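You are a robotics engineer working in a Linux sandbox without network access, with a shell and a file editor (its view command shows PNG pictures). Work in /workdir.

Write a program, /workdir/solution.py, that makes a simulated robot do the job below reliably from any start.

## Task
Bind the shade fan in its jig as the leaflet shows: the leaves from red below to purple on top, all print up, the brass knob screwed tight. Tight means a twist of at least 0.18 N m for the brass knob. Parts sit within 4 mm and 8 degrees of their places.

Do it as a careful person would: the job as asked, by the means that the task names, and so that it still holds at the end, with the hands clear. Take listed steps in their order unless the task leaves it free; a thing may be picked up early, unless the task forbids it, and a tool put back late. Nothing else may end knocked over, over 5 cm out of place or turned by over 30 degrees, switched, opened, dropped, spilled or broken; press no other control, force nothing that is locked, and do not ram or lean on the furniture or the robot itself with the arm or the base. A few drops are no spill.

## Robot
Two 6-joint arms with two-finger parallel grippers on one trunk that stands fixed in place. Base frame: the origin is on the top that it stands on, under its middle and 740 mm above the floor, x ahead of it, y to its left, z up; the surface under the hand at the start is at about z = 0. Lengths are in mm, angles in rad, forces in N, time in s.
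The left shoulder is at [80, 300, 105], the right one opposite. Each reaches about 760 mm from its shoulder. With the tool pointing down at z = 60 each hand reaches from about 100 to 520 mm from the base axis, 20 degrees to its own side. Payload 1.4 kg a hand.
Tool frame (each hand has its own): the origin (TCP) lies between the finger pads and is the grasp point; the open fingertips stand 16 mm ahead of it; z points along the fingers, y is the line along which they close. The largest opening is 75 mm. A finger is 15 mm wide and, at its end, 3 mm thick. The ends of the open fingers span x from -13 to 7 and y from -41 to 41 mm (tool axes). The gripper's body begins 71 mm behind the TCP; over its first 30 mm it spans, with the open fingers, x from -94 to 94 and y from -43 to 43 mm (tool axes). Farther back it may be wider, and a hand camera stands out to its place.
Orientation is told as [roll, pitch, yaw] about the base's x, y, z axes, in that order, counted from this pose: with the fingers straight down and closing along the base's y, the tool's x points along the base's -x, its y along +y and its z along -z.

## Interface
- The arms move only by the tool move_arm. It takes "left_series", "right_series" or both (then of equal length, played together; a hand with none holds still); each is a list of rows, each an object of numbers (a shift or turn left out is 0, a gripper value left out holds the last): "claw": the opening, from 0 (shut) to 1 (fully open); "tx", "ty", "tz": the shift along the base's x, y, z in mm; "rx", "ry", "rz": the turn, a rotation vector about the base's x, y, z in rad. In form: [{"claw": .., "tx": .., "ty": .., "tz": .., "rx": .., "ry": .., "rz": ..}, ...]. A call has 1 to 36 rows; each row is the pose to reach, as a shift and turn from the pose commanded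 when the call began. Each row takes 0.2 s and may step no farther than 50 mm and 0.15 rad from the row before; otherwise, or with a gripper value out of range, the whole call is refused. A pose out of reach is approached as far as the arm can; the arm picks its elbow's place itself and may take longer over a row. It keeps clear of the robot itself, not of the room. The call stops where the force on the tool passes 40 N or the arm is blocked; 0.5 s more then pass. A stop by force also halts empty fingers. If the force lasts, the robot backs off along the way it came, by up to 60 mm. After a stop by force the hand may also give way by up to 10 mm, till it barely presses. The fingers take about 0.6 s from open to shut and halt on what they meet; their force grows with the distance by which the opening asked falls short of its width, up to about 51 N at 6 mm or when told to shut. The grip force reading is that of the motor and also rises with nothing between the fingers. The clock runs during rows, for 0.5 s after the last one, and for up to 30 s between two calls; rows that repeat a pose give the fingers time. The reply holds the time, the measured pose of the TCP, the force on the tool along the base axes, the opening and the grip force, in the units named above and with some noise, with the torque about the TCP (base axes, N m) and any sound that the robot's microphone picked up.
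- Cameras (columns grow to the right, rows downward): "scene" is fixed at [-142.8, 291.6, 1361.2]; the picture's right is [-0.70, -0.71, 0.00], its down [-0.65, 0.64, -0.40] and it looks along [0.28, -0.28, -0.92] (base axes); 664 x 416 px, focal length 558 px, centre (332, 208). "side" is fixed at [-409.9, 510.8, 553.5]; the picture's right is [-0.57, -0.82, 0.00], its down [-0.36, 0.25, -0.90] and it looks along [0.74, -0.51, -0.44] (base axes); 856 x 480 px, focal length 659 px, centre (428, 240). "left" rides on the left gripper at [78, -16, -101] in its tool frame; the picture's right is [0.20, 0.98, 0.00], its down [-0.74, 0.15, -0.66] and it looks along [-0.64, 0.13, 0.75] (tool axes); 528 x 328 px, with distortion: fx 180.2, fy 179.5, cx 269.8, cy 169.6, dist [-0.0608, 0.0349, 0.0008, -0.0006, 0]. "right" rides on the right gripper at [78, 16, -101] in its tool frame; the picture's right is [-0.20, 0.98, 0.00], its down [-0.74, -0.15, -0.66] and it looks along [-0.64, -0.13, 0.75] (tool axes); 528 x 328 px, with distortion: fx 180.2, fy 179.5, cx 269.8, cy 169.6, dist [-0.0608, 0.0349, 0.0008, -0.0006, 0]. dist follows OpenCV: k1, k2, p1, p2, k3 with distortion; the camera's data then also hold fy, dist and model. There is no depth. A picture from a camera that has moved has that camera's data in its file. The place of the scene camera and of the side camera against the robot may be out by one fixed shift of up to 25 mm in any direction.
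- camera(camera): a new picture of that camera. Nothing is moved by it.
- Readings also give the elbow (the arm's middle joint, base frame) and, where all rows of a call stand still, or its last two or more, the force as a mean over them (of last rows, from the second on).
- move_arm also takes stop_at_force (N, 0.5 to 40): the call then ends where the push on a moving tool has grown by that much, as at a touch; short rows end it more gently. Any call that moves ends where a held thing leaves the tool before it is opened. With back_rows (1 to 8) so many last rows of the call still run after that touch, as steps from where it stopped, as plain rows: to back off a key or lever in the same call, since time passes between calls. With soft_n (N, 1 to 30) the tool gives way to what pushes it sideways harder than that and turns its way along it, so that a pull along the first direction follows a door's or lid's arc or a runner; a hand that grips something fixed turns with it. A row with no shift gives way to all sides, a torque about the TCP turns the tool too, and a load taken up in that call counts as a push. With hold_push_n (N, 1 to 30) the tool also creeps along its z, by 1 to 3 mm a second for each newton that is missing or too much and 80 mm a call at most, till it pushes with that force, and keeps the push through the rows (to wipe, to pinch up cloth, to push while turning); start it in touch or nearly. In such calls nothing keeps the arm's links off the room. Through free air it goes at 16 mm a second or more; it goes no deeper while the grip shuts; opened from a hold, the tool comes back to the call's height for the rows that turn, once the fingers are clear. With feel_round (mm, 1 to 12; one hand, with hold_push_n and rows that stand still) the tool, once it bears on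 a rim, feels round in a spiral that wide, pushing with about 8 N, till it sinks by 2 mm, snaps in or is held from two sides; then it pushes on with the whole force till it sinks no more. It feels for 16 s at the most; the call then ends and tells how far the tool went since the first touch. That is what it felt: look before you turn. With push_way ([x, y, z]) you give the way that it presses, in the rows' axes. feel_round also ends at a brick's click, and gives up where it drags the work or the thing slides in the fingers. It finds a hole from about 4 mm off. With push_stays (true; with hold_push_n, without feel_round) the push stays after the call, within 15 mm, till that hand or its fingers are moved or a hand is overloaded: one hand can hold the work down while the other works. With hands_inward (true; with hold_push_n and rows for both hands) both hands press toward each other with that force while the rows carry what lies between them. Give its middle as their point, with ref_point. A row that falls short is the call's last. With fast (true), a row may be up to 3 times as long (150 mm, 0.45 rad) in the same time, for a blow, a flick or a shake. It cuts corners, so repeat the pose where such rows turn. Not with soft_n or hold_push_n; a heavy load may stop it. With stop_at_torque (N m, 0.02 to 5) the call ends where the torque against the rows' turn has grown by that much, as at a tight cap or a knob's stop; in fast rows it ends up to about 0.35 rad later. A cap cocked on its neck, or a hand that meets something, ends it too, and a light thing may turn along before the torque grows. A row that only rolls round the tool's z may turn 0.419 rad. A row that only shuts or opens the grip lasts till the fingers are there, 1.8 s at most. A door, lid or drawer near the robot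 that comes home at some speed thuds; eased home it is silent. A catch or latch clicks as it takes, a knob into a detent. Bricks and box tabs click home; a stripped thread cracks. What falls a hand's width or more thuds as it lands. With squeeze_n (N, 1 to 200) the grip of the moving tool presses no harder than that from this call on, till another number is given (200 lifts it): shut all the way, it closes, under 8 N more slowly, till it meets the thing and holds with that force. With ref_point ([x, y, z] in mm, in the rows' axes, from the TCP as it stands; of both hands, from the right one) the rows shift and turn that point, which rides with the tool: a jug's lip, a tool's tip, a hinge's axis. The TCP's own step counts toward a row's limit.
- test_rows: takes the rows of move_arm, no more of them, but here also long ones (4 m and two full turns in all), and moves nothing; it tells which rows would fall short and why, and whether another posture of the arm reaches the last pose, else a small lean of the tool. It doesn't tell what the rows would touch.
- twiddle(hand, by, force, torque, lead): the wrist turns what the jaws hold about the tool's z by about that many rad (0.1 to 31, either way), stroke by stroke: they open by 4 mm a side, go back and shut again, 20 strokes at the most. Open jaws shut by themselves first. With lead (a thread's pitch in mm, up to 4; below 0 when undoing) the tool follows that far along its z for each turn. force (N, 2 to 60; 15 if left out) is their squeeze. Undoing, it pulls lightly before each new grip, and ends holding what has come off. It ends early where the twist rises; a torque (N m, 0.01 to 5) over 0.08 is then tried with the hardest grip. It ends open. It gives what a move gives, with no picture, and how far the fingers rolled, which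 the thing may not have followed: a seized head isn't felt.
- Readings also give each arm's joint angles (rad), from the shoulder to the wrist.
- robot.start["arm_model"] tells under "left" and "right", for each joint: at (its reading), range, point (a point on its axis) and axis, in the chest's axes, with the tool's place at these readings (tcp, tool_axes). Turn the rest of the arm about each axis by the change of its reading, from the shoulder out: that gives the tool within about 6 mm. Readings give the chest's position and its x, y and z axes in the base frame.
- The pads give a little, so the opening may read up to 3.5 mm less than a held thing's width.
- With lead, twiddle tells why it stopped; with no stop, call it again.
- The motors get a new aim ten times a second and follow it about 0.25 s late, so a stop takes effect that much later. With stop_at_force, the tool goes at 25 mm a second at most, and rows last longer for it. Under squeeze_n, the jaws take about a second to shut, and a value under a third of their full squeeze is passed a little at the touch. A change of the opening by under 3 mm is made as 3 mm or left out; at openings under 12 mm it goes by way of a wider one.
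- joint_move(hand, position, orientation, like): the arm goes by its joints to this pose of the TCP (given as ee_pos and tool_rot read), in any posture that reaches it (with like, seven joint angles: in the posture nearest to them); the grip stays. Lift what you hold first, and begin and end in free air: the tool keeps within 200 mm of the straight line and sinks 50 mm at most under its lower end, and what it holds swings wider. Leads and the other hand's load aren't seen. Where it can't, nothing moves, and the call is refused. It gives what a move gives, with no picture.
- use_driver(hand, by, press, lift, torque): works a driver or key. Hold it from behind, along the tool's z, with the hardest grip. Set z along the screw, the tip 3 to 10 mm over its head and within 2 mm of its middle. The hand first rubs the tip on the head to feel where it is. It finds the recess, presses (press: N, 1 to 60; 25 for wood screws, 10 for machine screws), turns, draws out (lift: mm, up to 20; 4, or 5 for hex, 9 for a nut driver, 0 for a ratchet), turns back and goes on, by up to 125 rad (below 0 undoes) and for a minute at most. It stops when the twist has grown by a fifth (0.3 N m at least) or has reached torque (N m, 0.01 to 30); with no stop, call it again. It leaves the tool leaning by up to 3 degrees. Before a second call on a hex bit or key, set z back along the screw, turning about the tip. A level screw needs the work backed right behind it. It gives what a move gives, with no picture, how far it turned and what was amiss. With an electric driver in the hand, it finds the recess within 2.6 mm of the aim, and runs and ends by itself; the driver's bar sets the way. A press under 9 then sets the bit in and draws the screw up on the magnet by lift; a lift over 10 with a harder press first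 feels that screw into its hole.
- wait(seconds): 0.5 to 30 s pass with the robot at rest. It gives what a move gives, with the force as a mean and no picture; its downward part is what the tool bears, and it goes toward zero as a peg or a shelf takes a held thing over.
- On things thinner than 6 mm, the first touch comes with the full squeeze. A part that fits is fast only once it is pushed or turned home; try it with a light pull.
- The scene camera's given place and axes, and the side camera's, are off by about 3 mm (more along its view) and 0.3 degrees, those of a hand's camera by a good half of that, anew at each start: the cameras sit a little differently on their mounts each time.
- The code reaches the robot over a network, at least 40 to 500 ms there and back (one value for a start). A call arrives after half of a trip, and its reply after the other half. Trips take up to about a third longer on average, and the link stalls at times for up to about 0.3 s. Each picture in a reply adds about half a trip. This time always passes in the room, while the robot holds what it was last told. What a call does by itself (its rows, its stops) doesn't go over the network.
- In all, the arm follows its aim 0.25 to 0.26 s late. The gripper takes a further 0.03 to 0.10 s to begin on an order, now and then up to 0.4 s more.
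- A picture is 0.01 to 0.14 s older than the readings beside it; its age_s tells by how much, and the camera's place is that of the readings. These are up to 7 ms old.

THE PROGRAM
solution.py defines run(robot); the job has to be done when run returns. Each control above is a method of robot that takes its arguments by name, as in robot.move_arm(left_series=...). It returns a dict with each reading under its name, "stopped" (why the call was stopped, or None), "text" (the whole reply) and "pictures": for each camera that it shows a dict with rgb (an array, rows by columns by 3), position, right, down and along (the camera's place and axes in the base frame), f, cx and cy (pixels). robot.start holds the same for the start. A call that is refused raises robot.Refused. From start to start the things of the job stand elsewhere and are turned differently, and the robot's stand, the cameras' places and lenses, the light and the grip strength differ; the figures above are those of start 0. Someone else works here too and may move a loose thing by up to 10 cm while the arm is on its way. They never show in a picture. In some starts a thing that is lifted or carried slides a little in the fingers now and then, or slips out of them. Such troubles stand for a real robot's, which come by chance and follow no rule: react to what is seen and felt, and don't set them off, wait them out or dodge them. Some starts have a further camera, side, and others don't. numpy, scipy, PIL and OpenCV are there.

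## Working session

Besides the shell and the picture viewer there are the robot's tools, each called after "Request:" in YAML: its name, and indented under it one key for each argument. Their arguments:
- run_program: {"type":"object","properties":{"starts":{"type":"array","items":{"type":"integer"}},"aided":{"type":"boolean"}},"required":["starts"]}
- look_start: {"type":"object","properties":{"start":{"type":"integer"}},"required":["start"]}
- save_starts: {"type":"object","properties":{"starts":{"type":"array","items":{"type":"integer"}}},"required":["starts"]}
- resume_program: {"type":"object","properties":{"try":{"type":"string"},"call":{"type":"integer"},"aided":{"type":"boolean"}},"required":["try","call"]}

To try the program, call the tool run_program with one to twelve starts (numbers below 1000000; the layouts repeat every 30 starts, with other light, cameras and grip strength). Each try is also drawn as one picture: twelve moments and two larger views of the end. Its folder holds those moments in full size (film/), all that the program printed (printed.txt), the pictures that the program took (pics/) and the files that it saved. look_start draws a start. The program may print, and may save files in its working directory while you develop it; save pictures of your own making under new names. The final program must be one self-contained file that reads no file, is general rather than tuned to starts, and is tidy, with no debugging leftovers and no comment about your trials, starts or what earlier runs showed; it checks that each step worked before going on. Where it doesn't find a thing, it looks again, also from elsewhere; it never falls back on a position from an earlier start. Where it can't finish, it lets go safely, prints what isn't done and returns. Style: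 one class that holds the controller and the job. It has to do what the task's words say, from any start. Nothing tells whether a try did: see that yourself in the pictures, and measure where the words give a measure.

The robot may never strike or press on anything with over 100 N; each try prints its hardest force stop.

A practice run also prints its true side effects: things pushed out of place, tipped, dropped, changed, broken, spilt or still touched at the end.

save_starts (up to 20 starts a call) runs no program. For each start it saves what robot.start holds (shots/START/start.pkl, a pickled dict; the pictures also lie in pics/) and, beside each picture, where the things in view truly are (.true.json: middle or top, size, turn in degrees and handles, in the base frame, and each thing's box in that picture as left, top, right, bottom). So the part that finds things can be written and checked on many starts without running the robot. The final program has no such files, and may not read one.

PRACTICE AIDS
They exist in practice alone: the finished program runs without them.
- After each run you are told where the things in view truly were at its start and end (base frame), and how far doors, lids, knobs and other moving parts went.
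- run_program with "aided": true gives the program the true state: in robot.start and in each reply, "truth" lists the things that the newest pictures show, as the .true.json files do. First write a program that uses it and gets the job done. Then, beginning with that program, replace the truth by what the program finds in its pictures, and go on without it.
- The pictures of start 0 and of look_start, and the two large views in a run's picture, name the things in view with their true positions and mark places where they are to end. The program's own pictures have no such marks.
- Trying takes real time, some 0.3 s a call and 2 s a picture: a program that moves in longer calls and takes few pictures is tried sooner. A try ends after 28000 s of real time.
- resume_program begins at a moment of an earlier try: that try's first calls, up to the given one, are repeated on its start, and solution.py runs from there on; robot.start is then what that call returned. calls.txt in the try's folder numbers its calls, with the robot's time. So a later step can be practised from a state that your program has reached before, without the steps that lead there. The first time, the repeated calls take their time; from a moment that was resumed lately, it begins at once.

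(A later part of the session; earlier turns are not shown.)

```bash
cd /workdir && cat src/a_geo.py src/b_vis.py
```

```text
import re
from types import SimpleNamespace

import cv2
import numpy as np
from numpy.linalg import inv, norm
from scipy.spatial.transform import Rotation

UP = np.array([0., 0., 1.])
DOWN = np.diag([-1., 1., -1.])


# ---------------------------------------------------------------- poses (4 x 4, mm)

def unit(v):
    return v / np.maximum(norm(v, axis=-1, keepdims=True), 1e-9)


def turn(vector):
    return Rotation.from_rotvec(vector).as_matrix()


def rotation_vector(R):
    return Rotation.from_matrix(R[:3, :3]).as_rotvec()


def pose(R=np.eye(3), t=(0, 0, 0)):
    T = np.eye(4)
    T[:3, :3], T[:3, 3] = R, t
    return T


def shift(x=0, y=0, z=0):
    return pose(t=(x, y, z))


def level(x, y, z, yaw):
    return pose(turn(UP * yaw), (x, y, z))


def yaw_of(T):
    return np.arctan2(T[1, 0], T[0, 0])


def apply(T, points):
    return np.asarray(points, float) @ T[:3, :3].T + T[:3, 3]


# ---------------------------------------------------------------- arm kinematics

JOINTS = [0, 1, 3, 4, 5, 6]


def make_arm(model, chest):
    """The measures of one arm, worked out from the robot's own model of it."""
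    arm = SimpleNamespace(
        at=np.array(model['at'])[JOINTS], range=np.array(model['range'])[JOINTS],
        points=np.array(model['point'])[JOINTS] + chest, axes=unit(np.array(model['axis'])[JOINTS]),
        tool=pose(turn(rotation_vector(np.array(model['tool_axes']).T)), np.array(model['tcp']) + chest))
    tool, points, axes = chain(arm, np.array([0, 0, 1, 1, 1, 0]) * np.pi / 2)
    arm.sign = np.sign([axes[0, 2], axes[4, 0], axes[5, 2]])
    arm.base = points[0, :2]
    arm.shoulder = np.array([points[1, 0] - points[0, 0], points[1, 2]])
    arm.upper = points[2, 2] - points[1, 2]
    arm.fore = (points[3] - points[2])[[0, 2]]
    arm.drop = points[3, 2] - points[4, 2]
    arm.wrist = apply(inv(tool), [points[5, 0], points[5, 1], points[4, 2]])
    return arm


def chain(arm, q):
    """The tool's pose at these joint angles, and a point and the direction of each joint's axis."""
    T, points, axes = np.eye(4), [], []
    for point, axis, R in zip(arm.points, arm.axes, turn(arm.axes * (q - arm.at)[:, None])):
        points.append(apply(T, point))
        axes.append(T[:3, :3] @ axis)
        T = T @ pose(R, point - R @ point)
    return T @ arm.tool, np.array(points), np.array(axes)


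def forward(arm, q):
    return chain(arm, q)[0]


def inverse(arm, T):
    """Joint angles for a pose of the tool, whatever their limits."""
    wrist = apply(T, arm.wrist)
    out = wrist[:2] - arm.base
    heading = np.arctan2(out[1], out[0])
    c, s = unit(out)
    M = np.array([[c, s, 0], [-s, c, 0], [0, 0, 1]]) @ T[:3, :3] @ DOWN
    pitch, side, roll = np.arctan2(M[0, 2], M[2, 2]), -np.arcsin(M[1, 2]), np.arctan2(M[1, 0], M[1, 1])
    r = norm(out) + arm.drop * np.sin(pitch) - arm.shoulder[0]
    z = wrist[2] + arm.drop * np.cos(pitch) - arm.shoulder[1]
    fore = norm(arm.fore)
    cosine = np.clip((r * r + z * z - arm.upper ** 2 - fore ** 2) / (2 * arm.upper * fore), -1, 1)
    bend = np.arccos(cosine)
    lift = np.arctan2(r, z) - np.arctan2(fore * np.sin(bend), arm.upper + fore * cosine)
    elbow = bend + np.pi / 2 - np.arctan2(*arm.fore)
    return np.array([arm.sign[0] * heading, lift, elbow, pitch + np.pi - lift - elbow,
                     np.pi / 2 + arm.sign[1] * side, arm.sign[2] * roll])


def slack(arm, q):
    """How far the nearest joint is from an end of its range, or the elbow from being straight."""
    straight = np.pi / 2 - np.arctan2(*arm.fore)
    return min((q - arm.range[:, 0]).min(), (arm.range[:, 1] - q).min(), q[2] - straight - .3)


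def lean_to_reach(arm, T):
    """Joint angles for this pose, with the fingers leaning outward as far as the wrist needs it."""
    out = unit(T[:2, 3] - arm.base)
    for lean in np.arange(0, .9, .03):
        q = inverse(arm, pose(turn(lean * np.array([out[1], -out[0], 0])) @ T[:3, :3], T[:3, 3]))
        if q[3] < arm.range[3, 1] - .05 and slack(arm, np.r_[q[:5], 0]) > .04:
            break
    return np.clip(q, arm.range[:, 0] + .04, arm.range[:, 1] - .04)


# ---------------------------------------------------------------- pictures

def make_view(picture):
    """A picture with its camera; free marks the pixels that nothing known covers."""
    u, _, vt = np.linalg.svd(np.array([picture['right'], picture['down'], picture['along']], float))
    image = np.asarray(picture['rgb'], np.float32)
    free = np.zeros(image.shape[:2], np.uint8)
    free[3:-3, 3:-3] = 1
    pixels = image[:2 * len(image) // 3:4, ::4].reshape(-1, 3)
    top = pixels.max(1)
    grey = pixels[(np.ptp(pixels, axis=1) < .25 * top) & (top > 90) & (top < 250)]
    return SimpleNamespace(
        image=image, free=free, pose=pose((u @ vt).T, picture['position']),
        focal=np.array([picture['f'], picture.get('fy', picture['f'])]),
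        centre=np.array([picture['cx'], picture['cy']]) - .5, lens=np.array(picture.get('dist', [0] * 5), float),
        grey=np.median(grey, 0) if len(grey) > 50 else np.full(3, 170, np.float32))


def project(view, points):
    Q = (points - view.pose[:3, 3]) @ view.pose[:3, :3]
    z = np.maximum(Q[..., 2], 1e-3)
    x, y = Q[..., 0] / z, Q[..., 1] / z
    r = x * x + y * y
    k1, k2, p1, p2 = view.lens[:4]
    g = 1 + r * (k1 + r * k2)
    uv = np.stack([x * g + 2 * p1 * x * y + p2 * (r + 2 * x * x), y * g + p1 * (r + 2 * y * y) + 2 * p2 * x * y], -1)
    return np.clip(uv * view.focal + view.centre, -2e4, 2e4)


def sample(view, uv):
    uv = uv.astype(np.float32)
    found = cv2.remap(view.image, uv[..., 0], uv[..., 1], cv2.INTER_CUBIC, borderMode=cv2.BORDER_REPLICATE)
    return np.clip(found, 1, 255)


def sees(view, uv):
    rows, columns = view.free.shape
    return view.free[np.clip(uv[..., 1] + .5, 0, rows - 1).astype(int),
                     np.clip(uv[..., 0] + .5, 0, columns - 1).astype(int)] > 0


def cover(view, corners, margin=2):
    """Marks as covered what lies behind the convex body with these corners."""
    corners = np.asarray(corners, float)
    parts = np.linspace(0, .5, 5)[:, None, None, None]
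    uv = project(view, (corners[:, None] * parts + corners * (1 - parts)).reshape(-1, 3))
    hull = cv2.convexHull(np.round(uv).astype(np.int32))
    cv2.fillConvexPoly(view.free, hull, 0)
    cv2.polylines(view.free, [hull], True, 0, 2 * margin)


def corners_of(low, high):
    return np.array([(x, y, z) for x in (low[0], high[0]) for y in (low[1], high[1]) for z in (low[2], high[2])], float)


FINGER = np.array([(7, 0, 16), (-5, 0, 16), (7, 3, 16), (-5, 3, 16), (7, 0, -62), (5, 25, -60), (-45, 0, -27),
                   (-90, 0, -52)], float)
PALM = corners_of((-90, -75, -75), (2, 75, -58))


def cover_gripper(view, tool, opening):
    for side in (1, -1):
        cover(view, apply(tool, (FINGER + (0, opening / 2, 0)) * (1, side, 1)))
    cover(view, apply(tool, PALM))


def cover_arm(view, arm, q):
    tool, points, _ = chain(arm, q)
    joints = [np.r_[arm.base, 0], points[1], points[2], points[3], apply(tool, arm.wrist)]
    for a, b in zip(joints, joints[1:]):
        cover(view, np.r_[corners_of(a - 32, a + 32), corners_of(b - 32, b + 32)])
    cover(view, apply(tool, np.r_[corners_of((-95, -45, -130), (100, 45, -60)), corners_of((-5, -41, 0), (7, 41, 16))]))


# ---------------------------------------------------------------- shapes of the things
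# A shape is an array of edge points: place (3), direction (3) and kind. An outline has the thing on its left.

STEP, OUTLINE, PRINTED = range(3)
LENGTH, WIDTH, THICK = 160, 42, 4
HOLE = np.array([-64.4, 0, 0])
POST = 45
SEAT = 22
PINS = [(60, 25.8, 64.5), (60, -25.8, 64.5), (-49.8, 25.8, 34), (-49.8, -25.8, 34), (84.8, 0, 34), (-84.8, 0, 34)]
KNOB_RADIUS, KNOB_HEIGHT = 13.7, 13
LEAVES = ['red', 'orange', 'yellow', 'green', 'teal', 'blue', 'purple']
PLATES = ['back cover'] + LEAVES + ['front cover']
TOPS = {'knob': KNOB_HEIGHT, 'jig': 12}


def line(a, b, step=3, kind=STEP, margin=1.5):
    a, b = np.array(a, float), np.array(b, float)
    length = norm(b - a)
    parts = np.linspace(margin, length - margin, max(2, int(length / step)))[:, None] / length
    return np.c_[a + (b - a) * parts, np.tile(np.r_[unit(b - a), kind], (len(parts), 1))]


def ring(centre, radius, count, kind=STEP):
    a = np.arange(count) * 2 * np.pi / count
    return np.c_[centre + radius * np.c_[np.cos(a), np.sin(a), 0 * a], -np.sin(a), np.cos(a), 0 * a, kind + 0 * a]


def rectangle(x0, x1, y, heights, step=3, kind=STEP):
    """Edges of a rectangle, each at its own height; None leaves one out."""
    c = [(x1, -y), (x1, y), (x0, y), (x0, -y)]
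    return [line(c[i] + (z,), c[(i + 1) % 4] + (z,), step, kind) for i, z in enumerate(heights) if z is not None]


def facing(x, y, eye):
    """How far the eye stands out beyond each side of a block, as a slope."""
    return np.array([eye[0] - x, eye[1] - y, -eye[0] - x, -eye[1] - y]) / max(eye[2], 1)


def rod(x, y, radius, z0, z1, eye, step=2.5):
    way = eye[:2] - (x, y)
    if norm(way) < 3 * radius:
        return []
    angles = np.arctan2(way[1], way[0]) + np.array([1, -1]) * np.arccos(radius / norm(way))
    sides = [(x + radius * np.cos(a), y + radius * np.sin(a)) for a in angles]
    return [line(s + (z0,), s + (z1,), step, margin=.5) for s in sides]


def unhidden(edges, low, high, eye):
    """The edge points whose line to the eye passes clear of a block."""
    edges = np.concatenate(edges)
    way = eye - edges[:, :3] + 1e-6
    a, b = (np.array(low) - edges[:, :3]) / way, (np.array(high) - edges[:, :3]) / way
    return edges[np.maximum(np.minimum(a, b).max(1), 0) >= np.maximum(a, b).min(1)]


def plate_shape(name, eye):
    heights = np.where(facing(LENGTH / 2, WIDTH / 2, eye) > 0, 0, THICK)
    edges = rectangle(-LENGTH / 2, LENGTH / 2, WIDTH / 2, heights, kind=OUTLINE)
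    edges += edges[::2]
    if name == 'back cover':
        edges += rod(HOLE[0], 0, 2.8, THICK + 1, POST - 2, eye, 2) + [ring(HOLE + UP * POST, 1.9, 10)]
    else:
        edges += [ring(HOLE + UP * THICK, 3.6, 20)]
    if 'cover' not in name:
        edges += rectangle(-48.8, -26.2, 18.3, [THICK] * 4)
        edges += rectangle(-22, 77, 16.3, [None, THICK, None, THICK], 4, PRINTED)
    return np.concatenate(edges)


def jig_shape(layers, top, eye):
    """The jig with so many plates in it; top is the pose of the uppermost one, where that is known."""
    slopes = facing(107.6, 42.65, eye)
    edges = rectangle(-107.6, 107.6, 42.65, [11.8 if s < .05 or s > .2 else None for s in slopes], kind=OUTLINE)
    edges += rectangle(-107.6, 107.6, 42.65, [.5 if s > .05 else None for s in slopes])
    for x, y, height in PINS:
        edges += [ring((x, y, height), 2, 10)] + rod(x, y, 3.9, 14, height - 4, eye)
    if not layers:
        return np.concatenate(edges + rectangle(-77.4, 77.4, 12.5, [SEAT] * 4))
    edges = unhidden(edges, (-82, -23, SEAT), (82, 23, SEAT + THICK * layers + 1), eye)
    if top is None:
        return edges
    plate = seen_from(inv(top), shape_of(PLATES[layers - 1]))(eye)
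    plate[plate[:, 6] == OUTLINE, 6] = STEP
    return np.r_[edges, plate]


def post_shape(layers, eye):
    return np.concatenate([ring((0, 0, 0), 2, 14)] + rod(0, 0, 2.8, THICK * layers + 1 - POST, -2, eye, 1.5))


def knob_shape(eye):
    foot = ring((0, 0, 0), KNOB_RADIUS, 32)
    foot = foot[foot[:, :2] @ eye[:2] > KNOB_RADIUS * (KNOB_RADIUS + .25 * eye[2])]
    return np.concatenate([ring((0, 0, KNOB_HEIGHT), KNOB_RADIUS, 40), foot]
                          + rod(0, 0, KNOB_RADIUS, 1, KNOB_HEIGHT - 1, eye, 2))


def shape_of(name, layers=0, top=None):
    if name == 'jig':
        return lambda eye: jig_shape(layers, top, eye)
    return knob_shape if name == 'knob' else lambda eye: plate_shape(name, eye)


def seen_from(frame, shape):
    """The same shape, told in another frame."""
    def moved(eye):
        edges = shape(apply(frame, eye))
        return np.c_[apply(inv(frame), edges[:, :3]), edges[:, 3:6] @ frame[:3, :3], edges[:, 6]]
    return moved


def blocks_of(name, layers=0):
    """The thing as upright blocks, its main body first: middle, half length, half width and height."""
    if name == 'knob':
        return [(0, 0, KNOB_RADIUS, KNOB_RADIUS, KNOB_HEIGHT)]
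    if name == 'jig':
        return ([(0, 0, 107.6, 42.5, TOPS['jig']), (0, 0, LENGTH / 2, WIDTH / 2, SEAT + THICK * layers)]
                + [(x, y, 4, 4, top) for x, y, top in PINS + [(HOLE[0], 0, SEAT + POST)]])
    return [(0, 0, LENGTH / 2, WIDTH / 2, THICK)] + [(HOLE[0], 0, 3, 3, POST)] * (name == 'back cover')


def body_of(name):
    _, _, x, y, top = blocks_of(name)[0]
    return corners_of((-x, -y, 0), (x, y, top))


# ---------------------------------------------------------------- fitting a shape to a picture

HUES = dict(red=-1, orange=25, yellow=48, green=140, teal=180, blue=223, purple=271, jig=33, knob=43)


def tint(view, colours, name):
    """How much of a thing's own colour these colours have, in light or shade."""
    r, g, b = np.moveaxis((colours + 12) / view.grey, -1, 0)
    light = (r + g + b) / 3
    chroma = (r - (g + b) / 2 + .866j * (g - b)) / (1.5 * light)
    if name not in HUES:
        return np.log(light) * (.6 if name == 'back cover' else -.4) - 1.5 * abs(chroma)
    chroma = chroma * np.exp(-1j * np.radians(HUES[name]))
    return chroma.real - 1.5 * abs(chroma.imag)


def edge_offers(view, name, edges, T, reach):
    """For each edge point: its pixel, its normal, and the offsets and weights of what may be its edge along that."""
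    points = apply(T, edges[:, :3])
    uv = project(view, points)
    along = unit(project(view, points + .1 * edges[:, 3:6] @ T[:3, :3].T) - uv)
    normal = np.c_[-along[:, 1], along[:, 0]]
    offsets = np.arange(-reach - 2.5, reach + 2.51, .5)
    grid = uv[:, None] + normal[:, None] * offsets[:, None]
    profile = sum(sample(view, grid + along[:, None] * k) for k in (-1, 0, 1)) / 3

    def at(values, pixels):
        return values[:, 4 + int(2 * pixels):len(offsets) - 4 + int(2 * pixels)]

    light, own = profile.mean(2), tint(view, profile, name)
    step = norm(at(profile, .5) - at(profile, -.5), axis=2)
    strength = np.minimum(step, .6 * norm(at(profile, 2) - at(profile, -2), axis=2))
    printed = edges[:, 6] == PRINTED
    step[printed] = (at(light, 1.5) + at(light, -1.5) - 2 * at(light, 0))[printed]
    strength[printed] = 2.5 * np.maximum(np.minimum(at(light, 1.5), at(light, -1.5)) - at(light, 0), 0)[printed]
    weight = strength ** 2 / (strength ** 2 + (5 + .04 * at(light, 0)) ** 2)
    outline = edges[:, 6] == OUTLINE
    weight[outline] *= np.clip(.3 + 10 * (at(own, -1.5) - at(own, 1.5)), .1, 1)[outline]
    before, here, after = step[:, :-2], step[:, 1:-1], step[:, 2:]
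    weight = weight[:, 1:-1] * ((here > before) & (here >= after) & sees(view, grid[:, 5:-5]))
    exact = offsets[5:-5] + .25 * (before - after) / np.minimum(before - 2 * here + after, -1e-6)
    best = np.argsort(-weight, axis=1)[:, :2 + reach // 2]
    return uv, normal, np.take_along_axis(exact, best, 1).clip(-99, 99), np.take_along_axis(weight, best, 1)


def likeliest(J, offsets, weights, sure, back, reach):
    """Searches all small changes of pose for the one that brings most edge points onto an edge."""
    chance = np.random.default_rng(0)
    places = np.arange(-reach - 1, reach + 1.01, .5)
    changes = chance.normal(size=(1500, 6)) / np.sqrt(np.diag(sure)) - back
    changes[:300] = .3 * chance.normal(size=(300, 6)) / np.sqrt(np.diag(sure))
    for blur in np.geomspace(max(1, reach / 5), .7, 6):
        worth = (weights[..., None] * np.exp(-.5 * ((places - offsets[..., None]) / blur) ** 2)).max(1)
        cells = np.clip(2 * (changes @ J.T - places[0]) + .5, 0, len(places) - 1).astype(int)
        value = worth[np.arange(len(J)), cells].sum(1) - ((changes + back) ** 2 @ np.diag(sure))
        best = changes[np.argsort(-value)[:40]]
        steps = np.linalg.cholesky(inv(3 * J.T @ J / len(J) / blur ** 2 + 4 * sure))
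        changes = np.r_[best, np.repeat(best, 12, 0) + chance.normal(size=(480, 6)) @ steps.T]
    return best[0]


def fit(view, name, shape, guess, spread, reaches=(12, 5, 2, 2)):
    """The pose at which a shape's edges lie on the picture's. spread: how far off the guess may be, in its axes."""
    T, axes, sure = guess, guess[:3, :3], np.diag(1 / np.array(spread, float) ** 2)
    for reach in reaches:
        edges = shape(apply(inv(T), view.pose[:3, 3]))
        edges = edges[sees(view, project(view, apply(T, edges[:, :3])))]
        if len(edges) < 12:
            return SimpleNamespace(pose=guess, score=-np.inf, share=0)
        uv, normal, offsets, weights = edge_offers(view, name, edges, T, reach)
        points, rows = apply(T, edges[:, :3]), np.arange(len(edges))
        slope = np.stack([((project(view, points + .1 * e) - uv) * normal).sum(1) * 10 for e in np.eye(3)], 1)
        J = np.c_[np.cross(points - T[:3, 3], slope) @ axes, slope @ axes]
        back = np.r_[rotation_vector(inv(guess) @ T), apply(inv(guess), T[:3, 3])]
        change = likeliest(J, offsets, weights, sure, back, reach) if reach > 2 else np.zeros(6)
        for scale in (1.2, .9, .7, .7):
            misses = offsets - (J @ change)[:, None]
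            trusts = weights / (1 + (misses / scale) ** 2) ** 2
            best = trusts.argmax(1)
            trust = 1.5 * trusts[rows, best]
            H = J.T @ (J * trust[:, None]) + sure
            change = np.linalg.solve(H, J.T @ (trust * offsets[rows, best]) - sure @ back)
        T = pose(turn(axes @ change[:3]) @ T[:3, :3], T[:3, 3] + axes @ change[3:])
    hits = weights[rows, best] * np.exp(-.5 * (misses[rows, best] / .7) ** 2)
    tall = hits[edges[:, 2] > 13.5]
    return SimpleNamespace(pose=T, score=(2 * hits - 1).sum(), share=hits.mean(), count=hits.sum(),
                           tall=(tall.sum() + 2) / (len(tall) + 2), uv=uv, hits=hits,
                           edges=edges, miss=misses[rows, best], J=J)
```

```bash
cd /workdir && cat src/c_find.py src/x_dev.py src/x_run.py lib.py
```

```text
# ---------------------------------------------------------------- searching a picture

CELL = 4
FAINTEST = {'orange': .2, 'yellow': .13, 'jig': .04, 'back cover': 0, 'front cover': -.2, 'knob': .05}


def plan_view(view, low, high, z):
    """The picture as a map of the level plane at this height: its colours, and which cells are seen."""
    x, y = np.meshgrid(np.arange(low[0], high[0], CELL), np.arange(low[1], high[1], CELL), indexing='ij')
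    points = np.stack([x, y, z + 0 * x], -1)
    uv = project(view, points)
    ahead = unit(points - view.pose[:3, 3]) @ view.pose[:3, 2] > .4
    return sample(view, uv), sees(view, uv) & ahead


def patch(x0, x1, y0, y1, across=2):
    along = round((x1 - x0) / 14) + 1
    return np.array([(x, y) for x in np.linspace(x0, x1, along) for y in np.linspace(y0, y1, across)])


def zones_of(name):
    """Where a thing shows its own colour, where that has ended, and where it bears white marks."""
    if name == 'knob':
        circle = ring(np.zeros(3), 1, 16)[:, :2]
        return np.split(8 * circle, 2), np.split(23 * circle, 8), []
    x, y = (107, 42) if name == 'jig' else (LENGTH / 2, WIDTH / 2)
    around = [patch(10 - x, x - 10, side, side, 1) for side in (y + 8, -y - 8)]
    around += [patch(end, end, 10 - y, y - 10, 3) for end in (x + 8, -x - 8)]
    if name == 'front cover':
        return ([patch(-52, -34, -12, 12, 3), patch(-74, -74, -12, 12), patch(72, 72, -12, 12, 3)], around,
                [patch(start, start + 16, -8, 8, 4) for start in (-16, 10, 36)])
    if name in ('jig', 'back cover'):
        return [patch(x * a, x * b, 9 - y, y - 9) for a, b in ((-.9, -.4), (-.25, .25), (.4, .9))], around, []
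    return ([patch(-72, -57, -13, 13), patch(-16, 20, -12, 12), patch(36, 72, -12, 12)], around,
            2 * [patch(-42, -33, -12, 12, 3)])


def candidates(view, name, low, high, z, count=4):
    """The level poses on this plane at which the picture looks most like the thing, each with a score up to 1."""
    pad = 32
    colours, seen = plan_view(view, np.array(low) - CELL * pad, np.array(high) + CELL * pad, z)
    own, white = tint(view, colours, name), tint(view, colours, 'back cover')
    light = np.log(((colours + 12) / view.grey).mean(2))
    if name == 'knob':
        own = own.clip(0) + .6 * light.clip(0)
    grain = np.sqrt(cv2.blur((light - cv2.blur(light, (3, 3))) ** 2, (2, 2)).clip(0))
    layers = np.float32([own, white, light, grain, np.ones_like(own)] * seen[None])
    rows, columns = np.array(own.shape) - 2 * pad
    inside, around, marks = zones_of(name)
    best, best_yaw = np.zeros((2, rows, columns), np.float32)
    for yaw in np.radians(np.arange(0, 1 if name == 'knob' else 360 if marks else 180, 5)):
        def means(zone):
            cells = np.round(zone @ turn(UP * yaw)[:2, :2].T / CELL).astype(int) + pad
            total = sum(layers[:, i:i + rows, j:j + columns] for i, j in cells)
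            share = np.where(total[4] > .4 * len(cells), total[4], np.nan)
            return SimpleNamespace(**dict(zip(('own', 'white', 'light', 'grain'), total[:4] / share)))

        parts, borders, prints = ([means(zone) for zone in zones] for zones in (inside, around, marks))
        body = np.fmax(parts[0].own, parts[-1].own)
        cues = [(part.own - FAINTEST.get(name, .08)) / .15 for part in parts]
        cues += [(body - border.own) / .17 for border in borders]
        if name == 'front cover':
            cues += [np.minimum((mark.grain - parts[0].grain) / .1, (mark.white + .2) / .15) for mark in prints]
            cues += [np.minimum((mark.light - parts[0].light) / .3, (mark.light + .3) / .3) for mark in prints]
        else:
            cues += [np.minimum(mark.white - parts[0].white, mark.white + .25) / .2 for mark in prints]
        if name == 'knob':
            cues += 2 * [1.3 - np.ptp([border.white for border in borders], axis=0) / .2]
        cues = np.nan_to_num(cues, nan=.25)
        score = np.exp(2 * np.log(cues.clip(.03, 1) + .02 * cues.clip(0, 3)).mean(0))
        best_yaw[score > best] = yaw
        best = np.maximum(best, score)
    found = []
    for _ in range(count):
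        i, j = np.unravel_index(best.argmax(), best.shape)
        place = level(low[0] + CELL * i, low[1] + CELL * j, z - TOPS.get(name, THICK), best_yaw[i, j])
        found.append((best[i, j], place))
        cv2.circle(best, (int(j), int(i)), 10, 0, -1)
    return found


def has_colour(view, name, T):
    """Whether the thing at this pose shows its own colour."""
    zone = np.concatenate(zones_of(name)[0])
    uv = project(view, apply(T, np.c_[zone, np.full(len(zone), TOPS.get(name, THICK))]))
    uv = uv[sees(view, uv)]
    if len(uv) < 3:
        return False
    colours = sample(view, uv[None])[0]
    own = tint(view, colours, name)
    if name in LEAVES and max(LEAVES, key=lambda leaf: np.percentile(tint(view, colours, leaf), 70)) != name:
        return False
    if name == 'knob':
        own = np.maximum(own, tint(view, colours, 'back cover'))
    return np.percentile(own, 70) > (-.15 if 'cover' in name else .06)


def is_good(view, name, found):
    return (found.share > .55 and found.tall > .42 and found.count > (15 if name == 'knob' else 40)
            and has_colour(view, name, found.pose))


def hints(view, name, layers, low, high, z=14, count=4):
    """Candidates for a thing; a jig that holds plates is sought by the uppermost one."""
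    if name != 'jig' or not layers:
        return candidates(view, name, low, high, z, count)
    found = candidates(view, PLATES[layers - 1], low, high, SEAT + THICK * layers, count)
    return [(score, level(*T[:2, 3], 0, yaw_of(T))) for score, T in found]


def recognise(view, name, guess, layers=0, top=None, reach=130):
    """Searches the picture round a guess for a thing, however it lies; gives its pose or None."""
    def starts():
        yield guess
        for z in (14, 42, 68)[:1 if name == 'jig' else 3]:
            for score, T in hints(view, name, layers, guess[:2, 3] - reach, guess[:2, 3] + reach, z, 2):
                if score > .12:
                    yield T

    shape, best, highest = shape_of(name, layers, top), None, 18 if name == 'jig' else 80
    ends = [level(0, 0, 0, yaw) for yaw in ((0, np.pi) if name in ('jig', 'back cover') else (0,))]
    changes = [shift(x) for x in (0, 22, -22)]
    if name in PLATES:
        changes += [pose(turn(lean)) for lean in np.array([(5, 0, 0), (-5, 0, 0), (10, 0, 0), (-10, 0, 0), (0, 4, 0), (0, -4, 0)]) / 20]
    for T in starts():
        for change in changes:
            for end in ends:
                found = fit(view, name, shape, T @ change @ end, (.08, .07, .08, 9, 9, 8), (16, 6, 2, 2))
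                found = fit(view, name, shape, found.pose, (.08, .05, .04, 4, 4, 4), (6, 2, 2))
                if is_good(view, name, found) and -18 < found.pose[2, 3] < highest and (not best or found.score > best.score):
                    best = found
            if best and best.share > .76:
                return best.pose
        if best and best.share > .65:
            break
    return best and best.pose


def occupied(view, low, high):
    """A map of where something other than the bare table shows, and of where the picture shows anything."""
    colours, seen = plan_view(view, low, high, 0)
    colours = (colours + 12) / view.grey
    light = np.log(colours.mean(2))
    hue = cv2.blur(colours / colours.mean(2, keepdims=True), (2, 2))
    busy = (np.ptp(hue, axis=2) > .14) | (abs(light - cv2.medianBlur(np.float32(light), 5)) > .12)
    busy |= np.hypot(*np.gradient(light)) > .07
    _, labels, measures, _ = cv2.connectedComponentsWithStats(np.uint8(busy & seen))
    busy &= seen & (measures[labels, cv2.CC_STAT_AREA] > 20)
    disc = cv2.getStructuringElement(cv2.MORPH_ELLIPSE, (11, 11))
    return cv2.morphologyEx(np.uint8(busy), cv2.MORPH_CLOSE, disc) > 0, seen

import pickle,time
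np.set_printoptions(suppress=True,linewidth=220,precision=1)
def six(T): return np.r_[T[:3,3],np.degrees(Rotation.from_matrix(T[:3,:3]).as_euler('xyz'))]
def overlay(view,fits,name=None,scale=2):
    im=view.image[:,:,::-1].astype(np.uint8)
    im=cv2.resize(im,None,fx=scale,fy=scale,interpolation=cv2.INTER_CUBIC)
    for f in fits:
        for p,h in zip(getattr(f,'uv',[]),getattr(f,'hits',[])):
            cv2.circle(im,tuple(np.round(((p+.5)*scale-.5)*8).astype(int)),8,(0,255,0) if h>.3 else (255,0,255),-1,cv2.LINE_AA,3)
    if name: cv2.imwrite(name,im)
    return im

import traceback,copy
_fit=fit;DEV=None
def fit(view,name,shape,guess,spread,reaches=(12,5,2,2)):
    f=_fit(view,name,shape,guess,spread,reaches)
    if DEV is not None and hasattr(view,'d'):
        view.d['fits'].append(dict(name=name,guess=guess,spread=spread,reaches=reaches,pose=f.pose,score=f.score,share=f.share,uv=getattr(f,'uv',[]),hits=getattr(f,'hits',[])))
        DEV.note('      fit',name,f.pose,'d',inv(guess)@f.pose,'%.0f %.2f %.2f'%(f.score,f.share,getattr(f,'tall',0)))
    return f
STATE=('aims','mounts','hand','parked','places','scene_shift','bare','clutter','layers','top','stroke','post','load','held','tried','bias','barred','margin','sights','turns')
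T0=time.time();ABORT=5400
class Abort(BaseException): pass
class Dev(FanBinder):
    def __init__(s,robot):
        s.f=open('log.txt','w');s.rec=[];s.n=0;s.truth={};s.events=[];s.states={}
        outer=s
        class R:
            start=robot.start;Refused=robot.Refused
            def __getattr__(_,k):
                def f(**a):
                    outer.n+=1
                    if time.time()-T0>ABORT: raise Abort()
                    r=getattr(robot,k)(**a)
                    if r.get('stopped'): outer.note('STOPPED',k,r['stopped'])
                    if k=='test_rows':
                        x=r.get(outer.hand+' hand would fall short')
                        if x: outer.note('   short',outer.hand,str(x)[:160])
                    else:
                        x=[l for l in r['text'].split('\n') if not l.startswith(('left_','right_','chest','clock','taken','stopped')) and 'joints allow' not in l]
                        if x and k!='camera': outer.note('TEXT',k,str(x)[:200])
                    if k=='camera':
                        outer.pic=r['pictures'][a['camera']]
                        outer.seen={t['name'].replace(' shade leaf','').replace('binding ','').replace('brass ',''):t for t in r.get('truth',[])};outer.truth.update(outer.seen)
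                    return r
                return f
        if robot.start['clock']>0:
            st=pickle.load(open('/workdir/resume.pkl','rb'))
            s.robot,s.now=R(),robot.start;s.__dict__.update(st)
        else: super().__init__(R())
    def note(s,*w):
        print(s.n,'%.0f'%s.now['clock'],*[six(x) if getattr(x,'shape',0)==(4,4) else '%.2f'%x if isinstance(x,float) else x for x in w],file=s.f,flush=True)
    def tr(s,name):
        t=s.seen.get(name);return '' if not t else 'TRUE %s %s tilt %s z %s'%(t['centre'],t.get('yaw'),t.get('tilt'),t.get('foot_top_z'))
    def record(s,v,hand):
        v.d=dict(n=s.n,hand=hand,tool=getattr(v,'tool',None),pose=v.pose,opening=s.opening(),q={h:s.joints(h) for h in HANDS},layers=s.layers,load=s.load,held=s.held,fits=[],truth=s.seen,places=dict(s.places))
        s.rec.append(v.d);return v
    def look(s): return s.record(super().look(),s.hand)
    def overview(s,p=None): return super().overview(p) if p else s.record(super().overview(),'scene')
    def explore(s):
        if s.clutter is None:
            super().explore();s.note('PLACES',s.scene_shift[:2,3],{k:tuple(np.round(six(T)[[0,1,5]]).astype(int).tolist()) for k,T in s.places.items()})
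    def add(s,name):
        if name=='knob' or PLATES.index(name)>=s.layers: super().add(name)
    def locate(s,name):
        v=super().locate(name);s.note('LOCATED',name,s.hand,s.places[name],s.tr(name));return v
    def plan(s,name):
        g,d=super().plan(name);s.note('PLAN',name,s.hand,g,d);return g,d
    def take(s,name,grip):
        super().take(name,grip);s.note('TOOK',name,s.opening(),inv(grip)@s.held)
    def put_down(s):
        n=s.load;super().put_down();s.note('PUT',n,s.places[n]);s.events.append('put '+n)
    def survey(s,name,grip):
        super().survey(name,grip);s.note('  post',s.post)
    def watch(s):
        T=super().watch();s.note('  watch',s.load,apply(T,(0,0,0) if s.load=='knob' else HOLE)-s.post,T,'held',s.held,s.now[s.hand+'_ft_force'],s.tr('knob') if s.load=='knob' else '');return T
    def dip(s,depth,point=(0,0,0)):
        super().dip(depth,point);s.note('  DIP',depth,s.now[s.hand+'_ft_force'])
    def survey_stroke(s,g):
        super().survey_stroke(g);s.note('STROKE',len(s.stroke),[T[:3,3]-s.stroke[0][:3,3] for T in s.stroke[::5]])
    def thread(s,g):
        n=s.n;g=super().thread(g);s.note('THREADED',s.load,s.n-n);return g
    def check_plate(s,name,above):
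        try: super().check_plate(name,above)
        finally: s.note('CHECK',name,inv(s.places['jig'])@s.places[name],s.tr(name))
    def knob_gap(s):
        g=super().knob_gap();s.note('KNOB',float(g),'turns',float(s.turns),s.tr('knob'),s.tr('jig'));return g
    def grip(s,o,**k):
        if s.layers==9 and o and s.opening()<32: s.note('  END',s.now[s.hand+'_moment'],s.now[s.hand+'_ft_force'],s.opening())
        super().grip(o,**k)
    def touch(s,*a):
        r=super().touch(*a);s.note('  TOUCH',*r);return r
    def twist(s):
        t=super().twist();s.note('   twist',float(t),'J6',float(s.joints(s.hand)[5]));return t
    def tighten(s,route,enough):
        m=s.now[s.hand+'_moment'];r=super().tighten(route,enough);s.note('TIGHTEN',r,float(enough),s.opening(),float(abs(s.joints(s.hand)-route[0])[5]),m,s.now[s.hand+'_moment']);return r
    def fit_in(s,name):
        s.states[s.n]=copy.deepcopy({k:getattr(s,k) for k in STATE+('arms',)})
        s.note('BEGIN',name)
        try: return super().fit_in(name)
        except Exception as e:
            s.note('TROUBLE',name,repr(e),'@',[f.name for f in traceback.extract_tb(e.__traceback__)][2:]);s.events.append('%s: %s'%(name,str(e)[:50]));raise
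    def recover(s):
        try: super().recover()
        except Exception as e: s.note('TROUBLE recover',repr(e));raise
def run(robot):
    global DEV
    t0=time.time();s=DEV=Dev(robot)
    try: s.run()
    except Abort: print('ABORTED')
    finally:
        pickle.dump(s.rec,open('rec.pkl','wb'));pickle.dump(s.states,open('states.pkl','wb'))
        print('layers',s.layers,'wall %.0f cpu %.0f'%(time.time()-t0,time.process_time()),[e[:60] for e in s.events[:7]],len(s.events))
import pickle,glob,os
for _f in('a_geo','b_vis','c_find','x_dev'): exec(open(f'/workdir/src/{_f}.py').read())
from mont import mont
def rec(run): return {v.n:v for v in pickle.load(open(glob.glob(f'/workdir/runs/{run}/rec.pkl')[0],'rb'))}
def rect(v,T,x0,x1,y0,y1,z,k=6,gamma=1):
    X,Y=np.meshgrid(np.arange(x0,x1,1/k),np.arange(y1,y0,-1/k))
    im=sample(v,project(v,apply(T,np.stack([X,Y,0*X+z],-1))))
    im=(255*(im/255)**gamma).astype(np.uint8)[:,:,::-1].copy()
    for x in range(int(x0)//10*10+10,int(x1),10):
        cv2.line(im,(int((x-x0)*k),0),(int((x-x0)*k),6 if x else 14),(255,0,0))
    for y in range(int(y0)//10*10+10,int(y1),10):
        cv2.line(im,(0,int((y1-y)*k)),(6 if y else 14,int((y1-y)*k)),(255,0,0))
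    return im
if os.path.exists('/workdir/v/a.png'): os.remove('/workdir/v/a.png')
from dev import load
def recs(run):
    R=pickle.load(open(f'/workdir/runs/{run}/rec.pkl','rb'))
    fs=sorted(f for f in glob.glob(f'/workdir/runs/{run}/pics/*.png') if '/000_' not in f)
    fs.sort(key=lambda f:int(f.split('/')[-1].split('_')[0]))
    for d,f in zip(R[::-1],fs[::-1]): d['file']=f
    return R
def view_of(run,d,mask=True):
    p=load(d['file']);v=make_view(p);v.tool=d.get('tool');v.d=d
    if mask and d.get('hand') in('left','right'): cover_gripper(v,v.tool,d['opening'])
    return v
def show(run,ns,box=(150,0,400,230),cols=4,scale=1.6,dots=True,gamma=.8):
    D={d['n']:d for d in recs(run)};ims=[]
    for n in ns:
        v=view_of(run,D[n]);v.image=255*(v.image/255)**gamma
        im=overlay(v,[SimpleNamespace(**f) for f in D[n]['fits']] if dots else [],scale=scale)
        ims.append(im[int(box[1]*scale):int(box[3]*scale),int(box[0]*scale):int(box[2]*scale)])
    mont(ims,cols,'/workdir/v/a.png',labels=ns)

def nm(t): return {'binding jig':'jig','brass knob':'knob'}.get(t['name'],t['name'].replace(' shade leaf',''))
NAMES=['jig','back cover','red','orange','yellow','green','teal','blue','purple','front cover','knob']
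```

```bash
cd /workdir && cat t30.py && python3 t30.py 021 020 2>&1 | cut -c1-200 | head -90
```

```text
import re,glob,sys
import numpy as np
for f in sorted(sum([glob.glob(f'runs/{a}*/log.txt') for a in sys.argv[1:]],[])):
    last=None;prev=None;n=0
    for l in open(f):
        if 'watch knob' in l: prev,last=last,l
        if 'BEGIN' in l: n=0
        if 'DIP' in l: dip=l.split('DIP')[1].strip()
        if 'TOUCH' in l and last and l.split()[0]==last.split()[0]:
            n+=1
            if n>5: continue
            m=re.search(r'TOUCH \[(.*?)\] \[(.*?)\] (\S+)',l);t=re.search(r'TRUE \[(.*?)\].*z \[(.*?),',last);tp=re.search(r'TRUE \[(.*?)\].*z \[(.*?),',prev)
            pv=re.search(r'watch knob \[(.*?)\]',prev)[1].split()
            h=re.search(r'held \[(.*?)\]',last)[1].split()
            print(f[5:-8],l.split()[0],n,'xy',m[2].split()[:2],'vis',m[2].split()[2],'joint',m[3],'true',t[1] if t else None,'| before vis',pv[2],'true',tp[1].split()[2] if tp else None,'dip',dip,'heldz',h[2],h[4])
        if 'THREADED knob' in l: print('    threaded')
021_start1 775 1 xy ['3.7', '-7.7'] vis -1.4 joint 66.06 true 297.0, -60.0, 73.0 | before vis 4.9 true 80.0 dip 12.40 [-1.8, -0.6, 3.3] heldz 17.5 3.3
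021_start1 787 2 xy ['-0.8', '-0.5'] vis -4.2 joint 63.70 true 304.0, -55.0, 70.0 | before vis 4.9 true 79.0 dip 12.39 [-1.8, -2.3, 1.5] heldz 17.1 3.1
    threaded
021_start10 671 1 xy ['2.9', '-4.6'] vis -0.6 joint 64.95 true 233.0, -72.0, 73.0 | before vis 4.2 true 77.0 dip 11.67 [-1.9, -1.4, 4.4] heldz 18. -0.2
021_start10 681 2 xy ['-0.2', '0.1'] vis -3.9 joint 61.24 true 238.0, -69.0, 70.0 | before vis 4.1 true 78.0 dip 11.58 [-1.3, -2.3, 2.1] heldz 18.6 -1.9
    threaded
021_start12 716 1 xy ['5.1', '-4.7'] vis 3.4 joint 72.65 true 295.0, -74.0, 73.0 | before vis 3.5 true 73.0 dip 11.00 [-1.7, -1.3, 5.6] heldz 15.9 1.8
021_start12 728 2 xy ['-0.5', '0.4'] vis 3.7 joint 73.04 true 301.0, -69.0, 73.0 | before vis 3.9 true 73.0 dip 11.40 [-1.2, -0.1, 6.8] heldz 15.5 1.9
021_start12 742 3 xy ['-1.', '-0.9'] vis 3.2 joint 72.57 true 300.0, -69.0, 73.0 | before vis 3.9 true 73.0 dip 11.44 [-2.0, -1.0, 5.7] heldz 15.8 2.
021_start12 756 4 xy ['1.6', '-0.3'] vis 3.7 joint 73.02 true 301.0, -71.0, 73.0 | before vis 3.6 true 73.0 dip 11.07 [-1.8, -0.7, 5.2] heldz 15.5 2.1
021_start12 768 5 xy ['0.2', '-0.9'] vis 3.8 joint 72.70 true 301.0, -69.0, 73.0 | before vis 4.6 true 73.0 dip 12.14 [-0.3, -0.9, 4.9] heldz 15.6 2.1
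    threaded
021_start13 562 1 xy ['6.3', '-2.5'] vis -0.2 joint 67.38 true 311.0, 289.0, 74.0 | before vis 2.3 true 76.0 dip 9.77 [-3.1, 0.5, 5.6] heldz 16.1 0.3
021_start13 570 2 xy ['-0.7', '-0.5'] vis -3.8 joint 64.93 true 318.0, 286.0, 71.0 | before vis 3.7 true 77.0 dip 11.17 [-1.7, 0.5, 2.6] heldz 16.1 -0.8
    threaded
021_start15 660 1 xy ['-6.8', '-3.2'] vis -2. joint 61.98 true 161.0, 378.0, 74.0 | before vis 5.6 true 79.0 dip 13.11 [-2.4, 1.4, 10.2] heldz 17.9 -8.8
021_start15 670 2 xy ['0.3', '-0.3'] vis -2.1 joint 58.68 true 168.0, 381.0, 70.0 | before vis 4. true 76.0 dip 11.53 [-1.7, 1.0, 4.6] heldz 17.9 -11.8
    threaded
021_start18 603 1 xy ['5.', '0.1'] vis 3.3 joint 74.78 true 304.0, -60.0, 74.0 | before vis 3.5 true 74.0 dip 11.02 [-2.5, -1.5, 4.3] heldz 12.4 -19.8
021_start18 621 2 xy ['0.1', '0.6'] vis -1.2 joint 71.34 true 307.0, -55.0, 70.0 | before vis 4.5 true 76.0 dip 11.99 [-0.1, -1.9, 1.6] heldz 12.9 -21.5
    threaded
021_start2 973 1 xy ['8.', '-3.5'] vis 0.9 joint 60.11 true 300.0, -163.0, 73.0 | before vis 4. true 77.0 dip 11.52 [-3.5, -1.5, 6.0] heldz 18.1 -4.2
021_start2 983 2 xy ['-0.9', '0.5'] vis -2.4 joint 60.34 true 304.0, -155.0, 70.0 | before vis 4.6 true 76.0 dip 12.10 [-2.8, 0.0, 6.1] heldz 18.2 -4.4
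021_start2 995 3 xy ['-0.8', '-0.3'] vis -3.2 joint 57.56 true 303.0, -155.0, 71.0 | before vis 5.7 true 80.0 dip 13.17 [0.2, 0.4, 2.7] heldz 18.1 -5.
    threaded
021_start26 545 1 xy ['2.7', '-8.2'] vis -2.7 joint 68.55 true 158.0, -77.0, 73.0 | before vis 4.4 true 79.0 dip 11.90 [-0.7, -1.2, 3.3] heldz 19.8 -17.6
021_start26 561 2 xy ['-0.1', '-1.9'] vis -5.6 joint 66.28 true 162.0, -72.0, 74.0 | before vis 5.1 true 83.0 dip 12.61 [-0.9, -0.9, 2.6] heldz 22.5 -22.6
    threaded
021_start6 519 1 xy ['4.4', '-6.3'] vis -1.7 joint 64.28 true 300.0, -62.0, 73.0 | before vis 2.5 true 77.0 dip 9.97 [0.4, -0.6, 1.8] heldz 19. 2.1
021_start6 527 2 xy ['-0.8', '-0.5'] vis -4.7 joint 63.74 true 306.0, -57.0, 70.0 | before vis 3.9 true 80.0 dip 11.44 [-0.4, 0.5, -0.1] heldz 19. 0.3
021_start6 537 3 xy ['-0.5', '-0.1'] vis -2.9 joint 63.36 true 307.0, -57.0, 72.0 | before vis 4.1 true 79.0 dip 11.56 [-0.7, -0.1, -0.8] heldz 18.4 -7.7
021_start6 545 4 xy ['-0.1', '0.2'] vis -1.9 joint 65.35 true 308.0, -58.0, 73.0 | before vis 4.3 true 78.0 dip 11.76 [-0.6, 0.7, 0.4] heldz 18.3 -13.9
021_start6 555 5 xy ['-0.3', '-0.'] vis -3. joint 63.55 true 307.0, -57.0, 71.0 | before vis 6. true 79.0 dip 13.51 [-2.4, 0.5, 0.1] heldz 17.5 -18.5
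```

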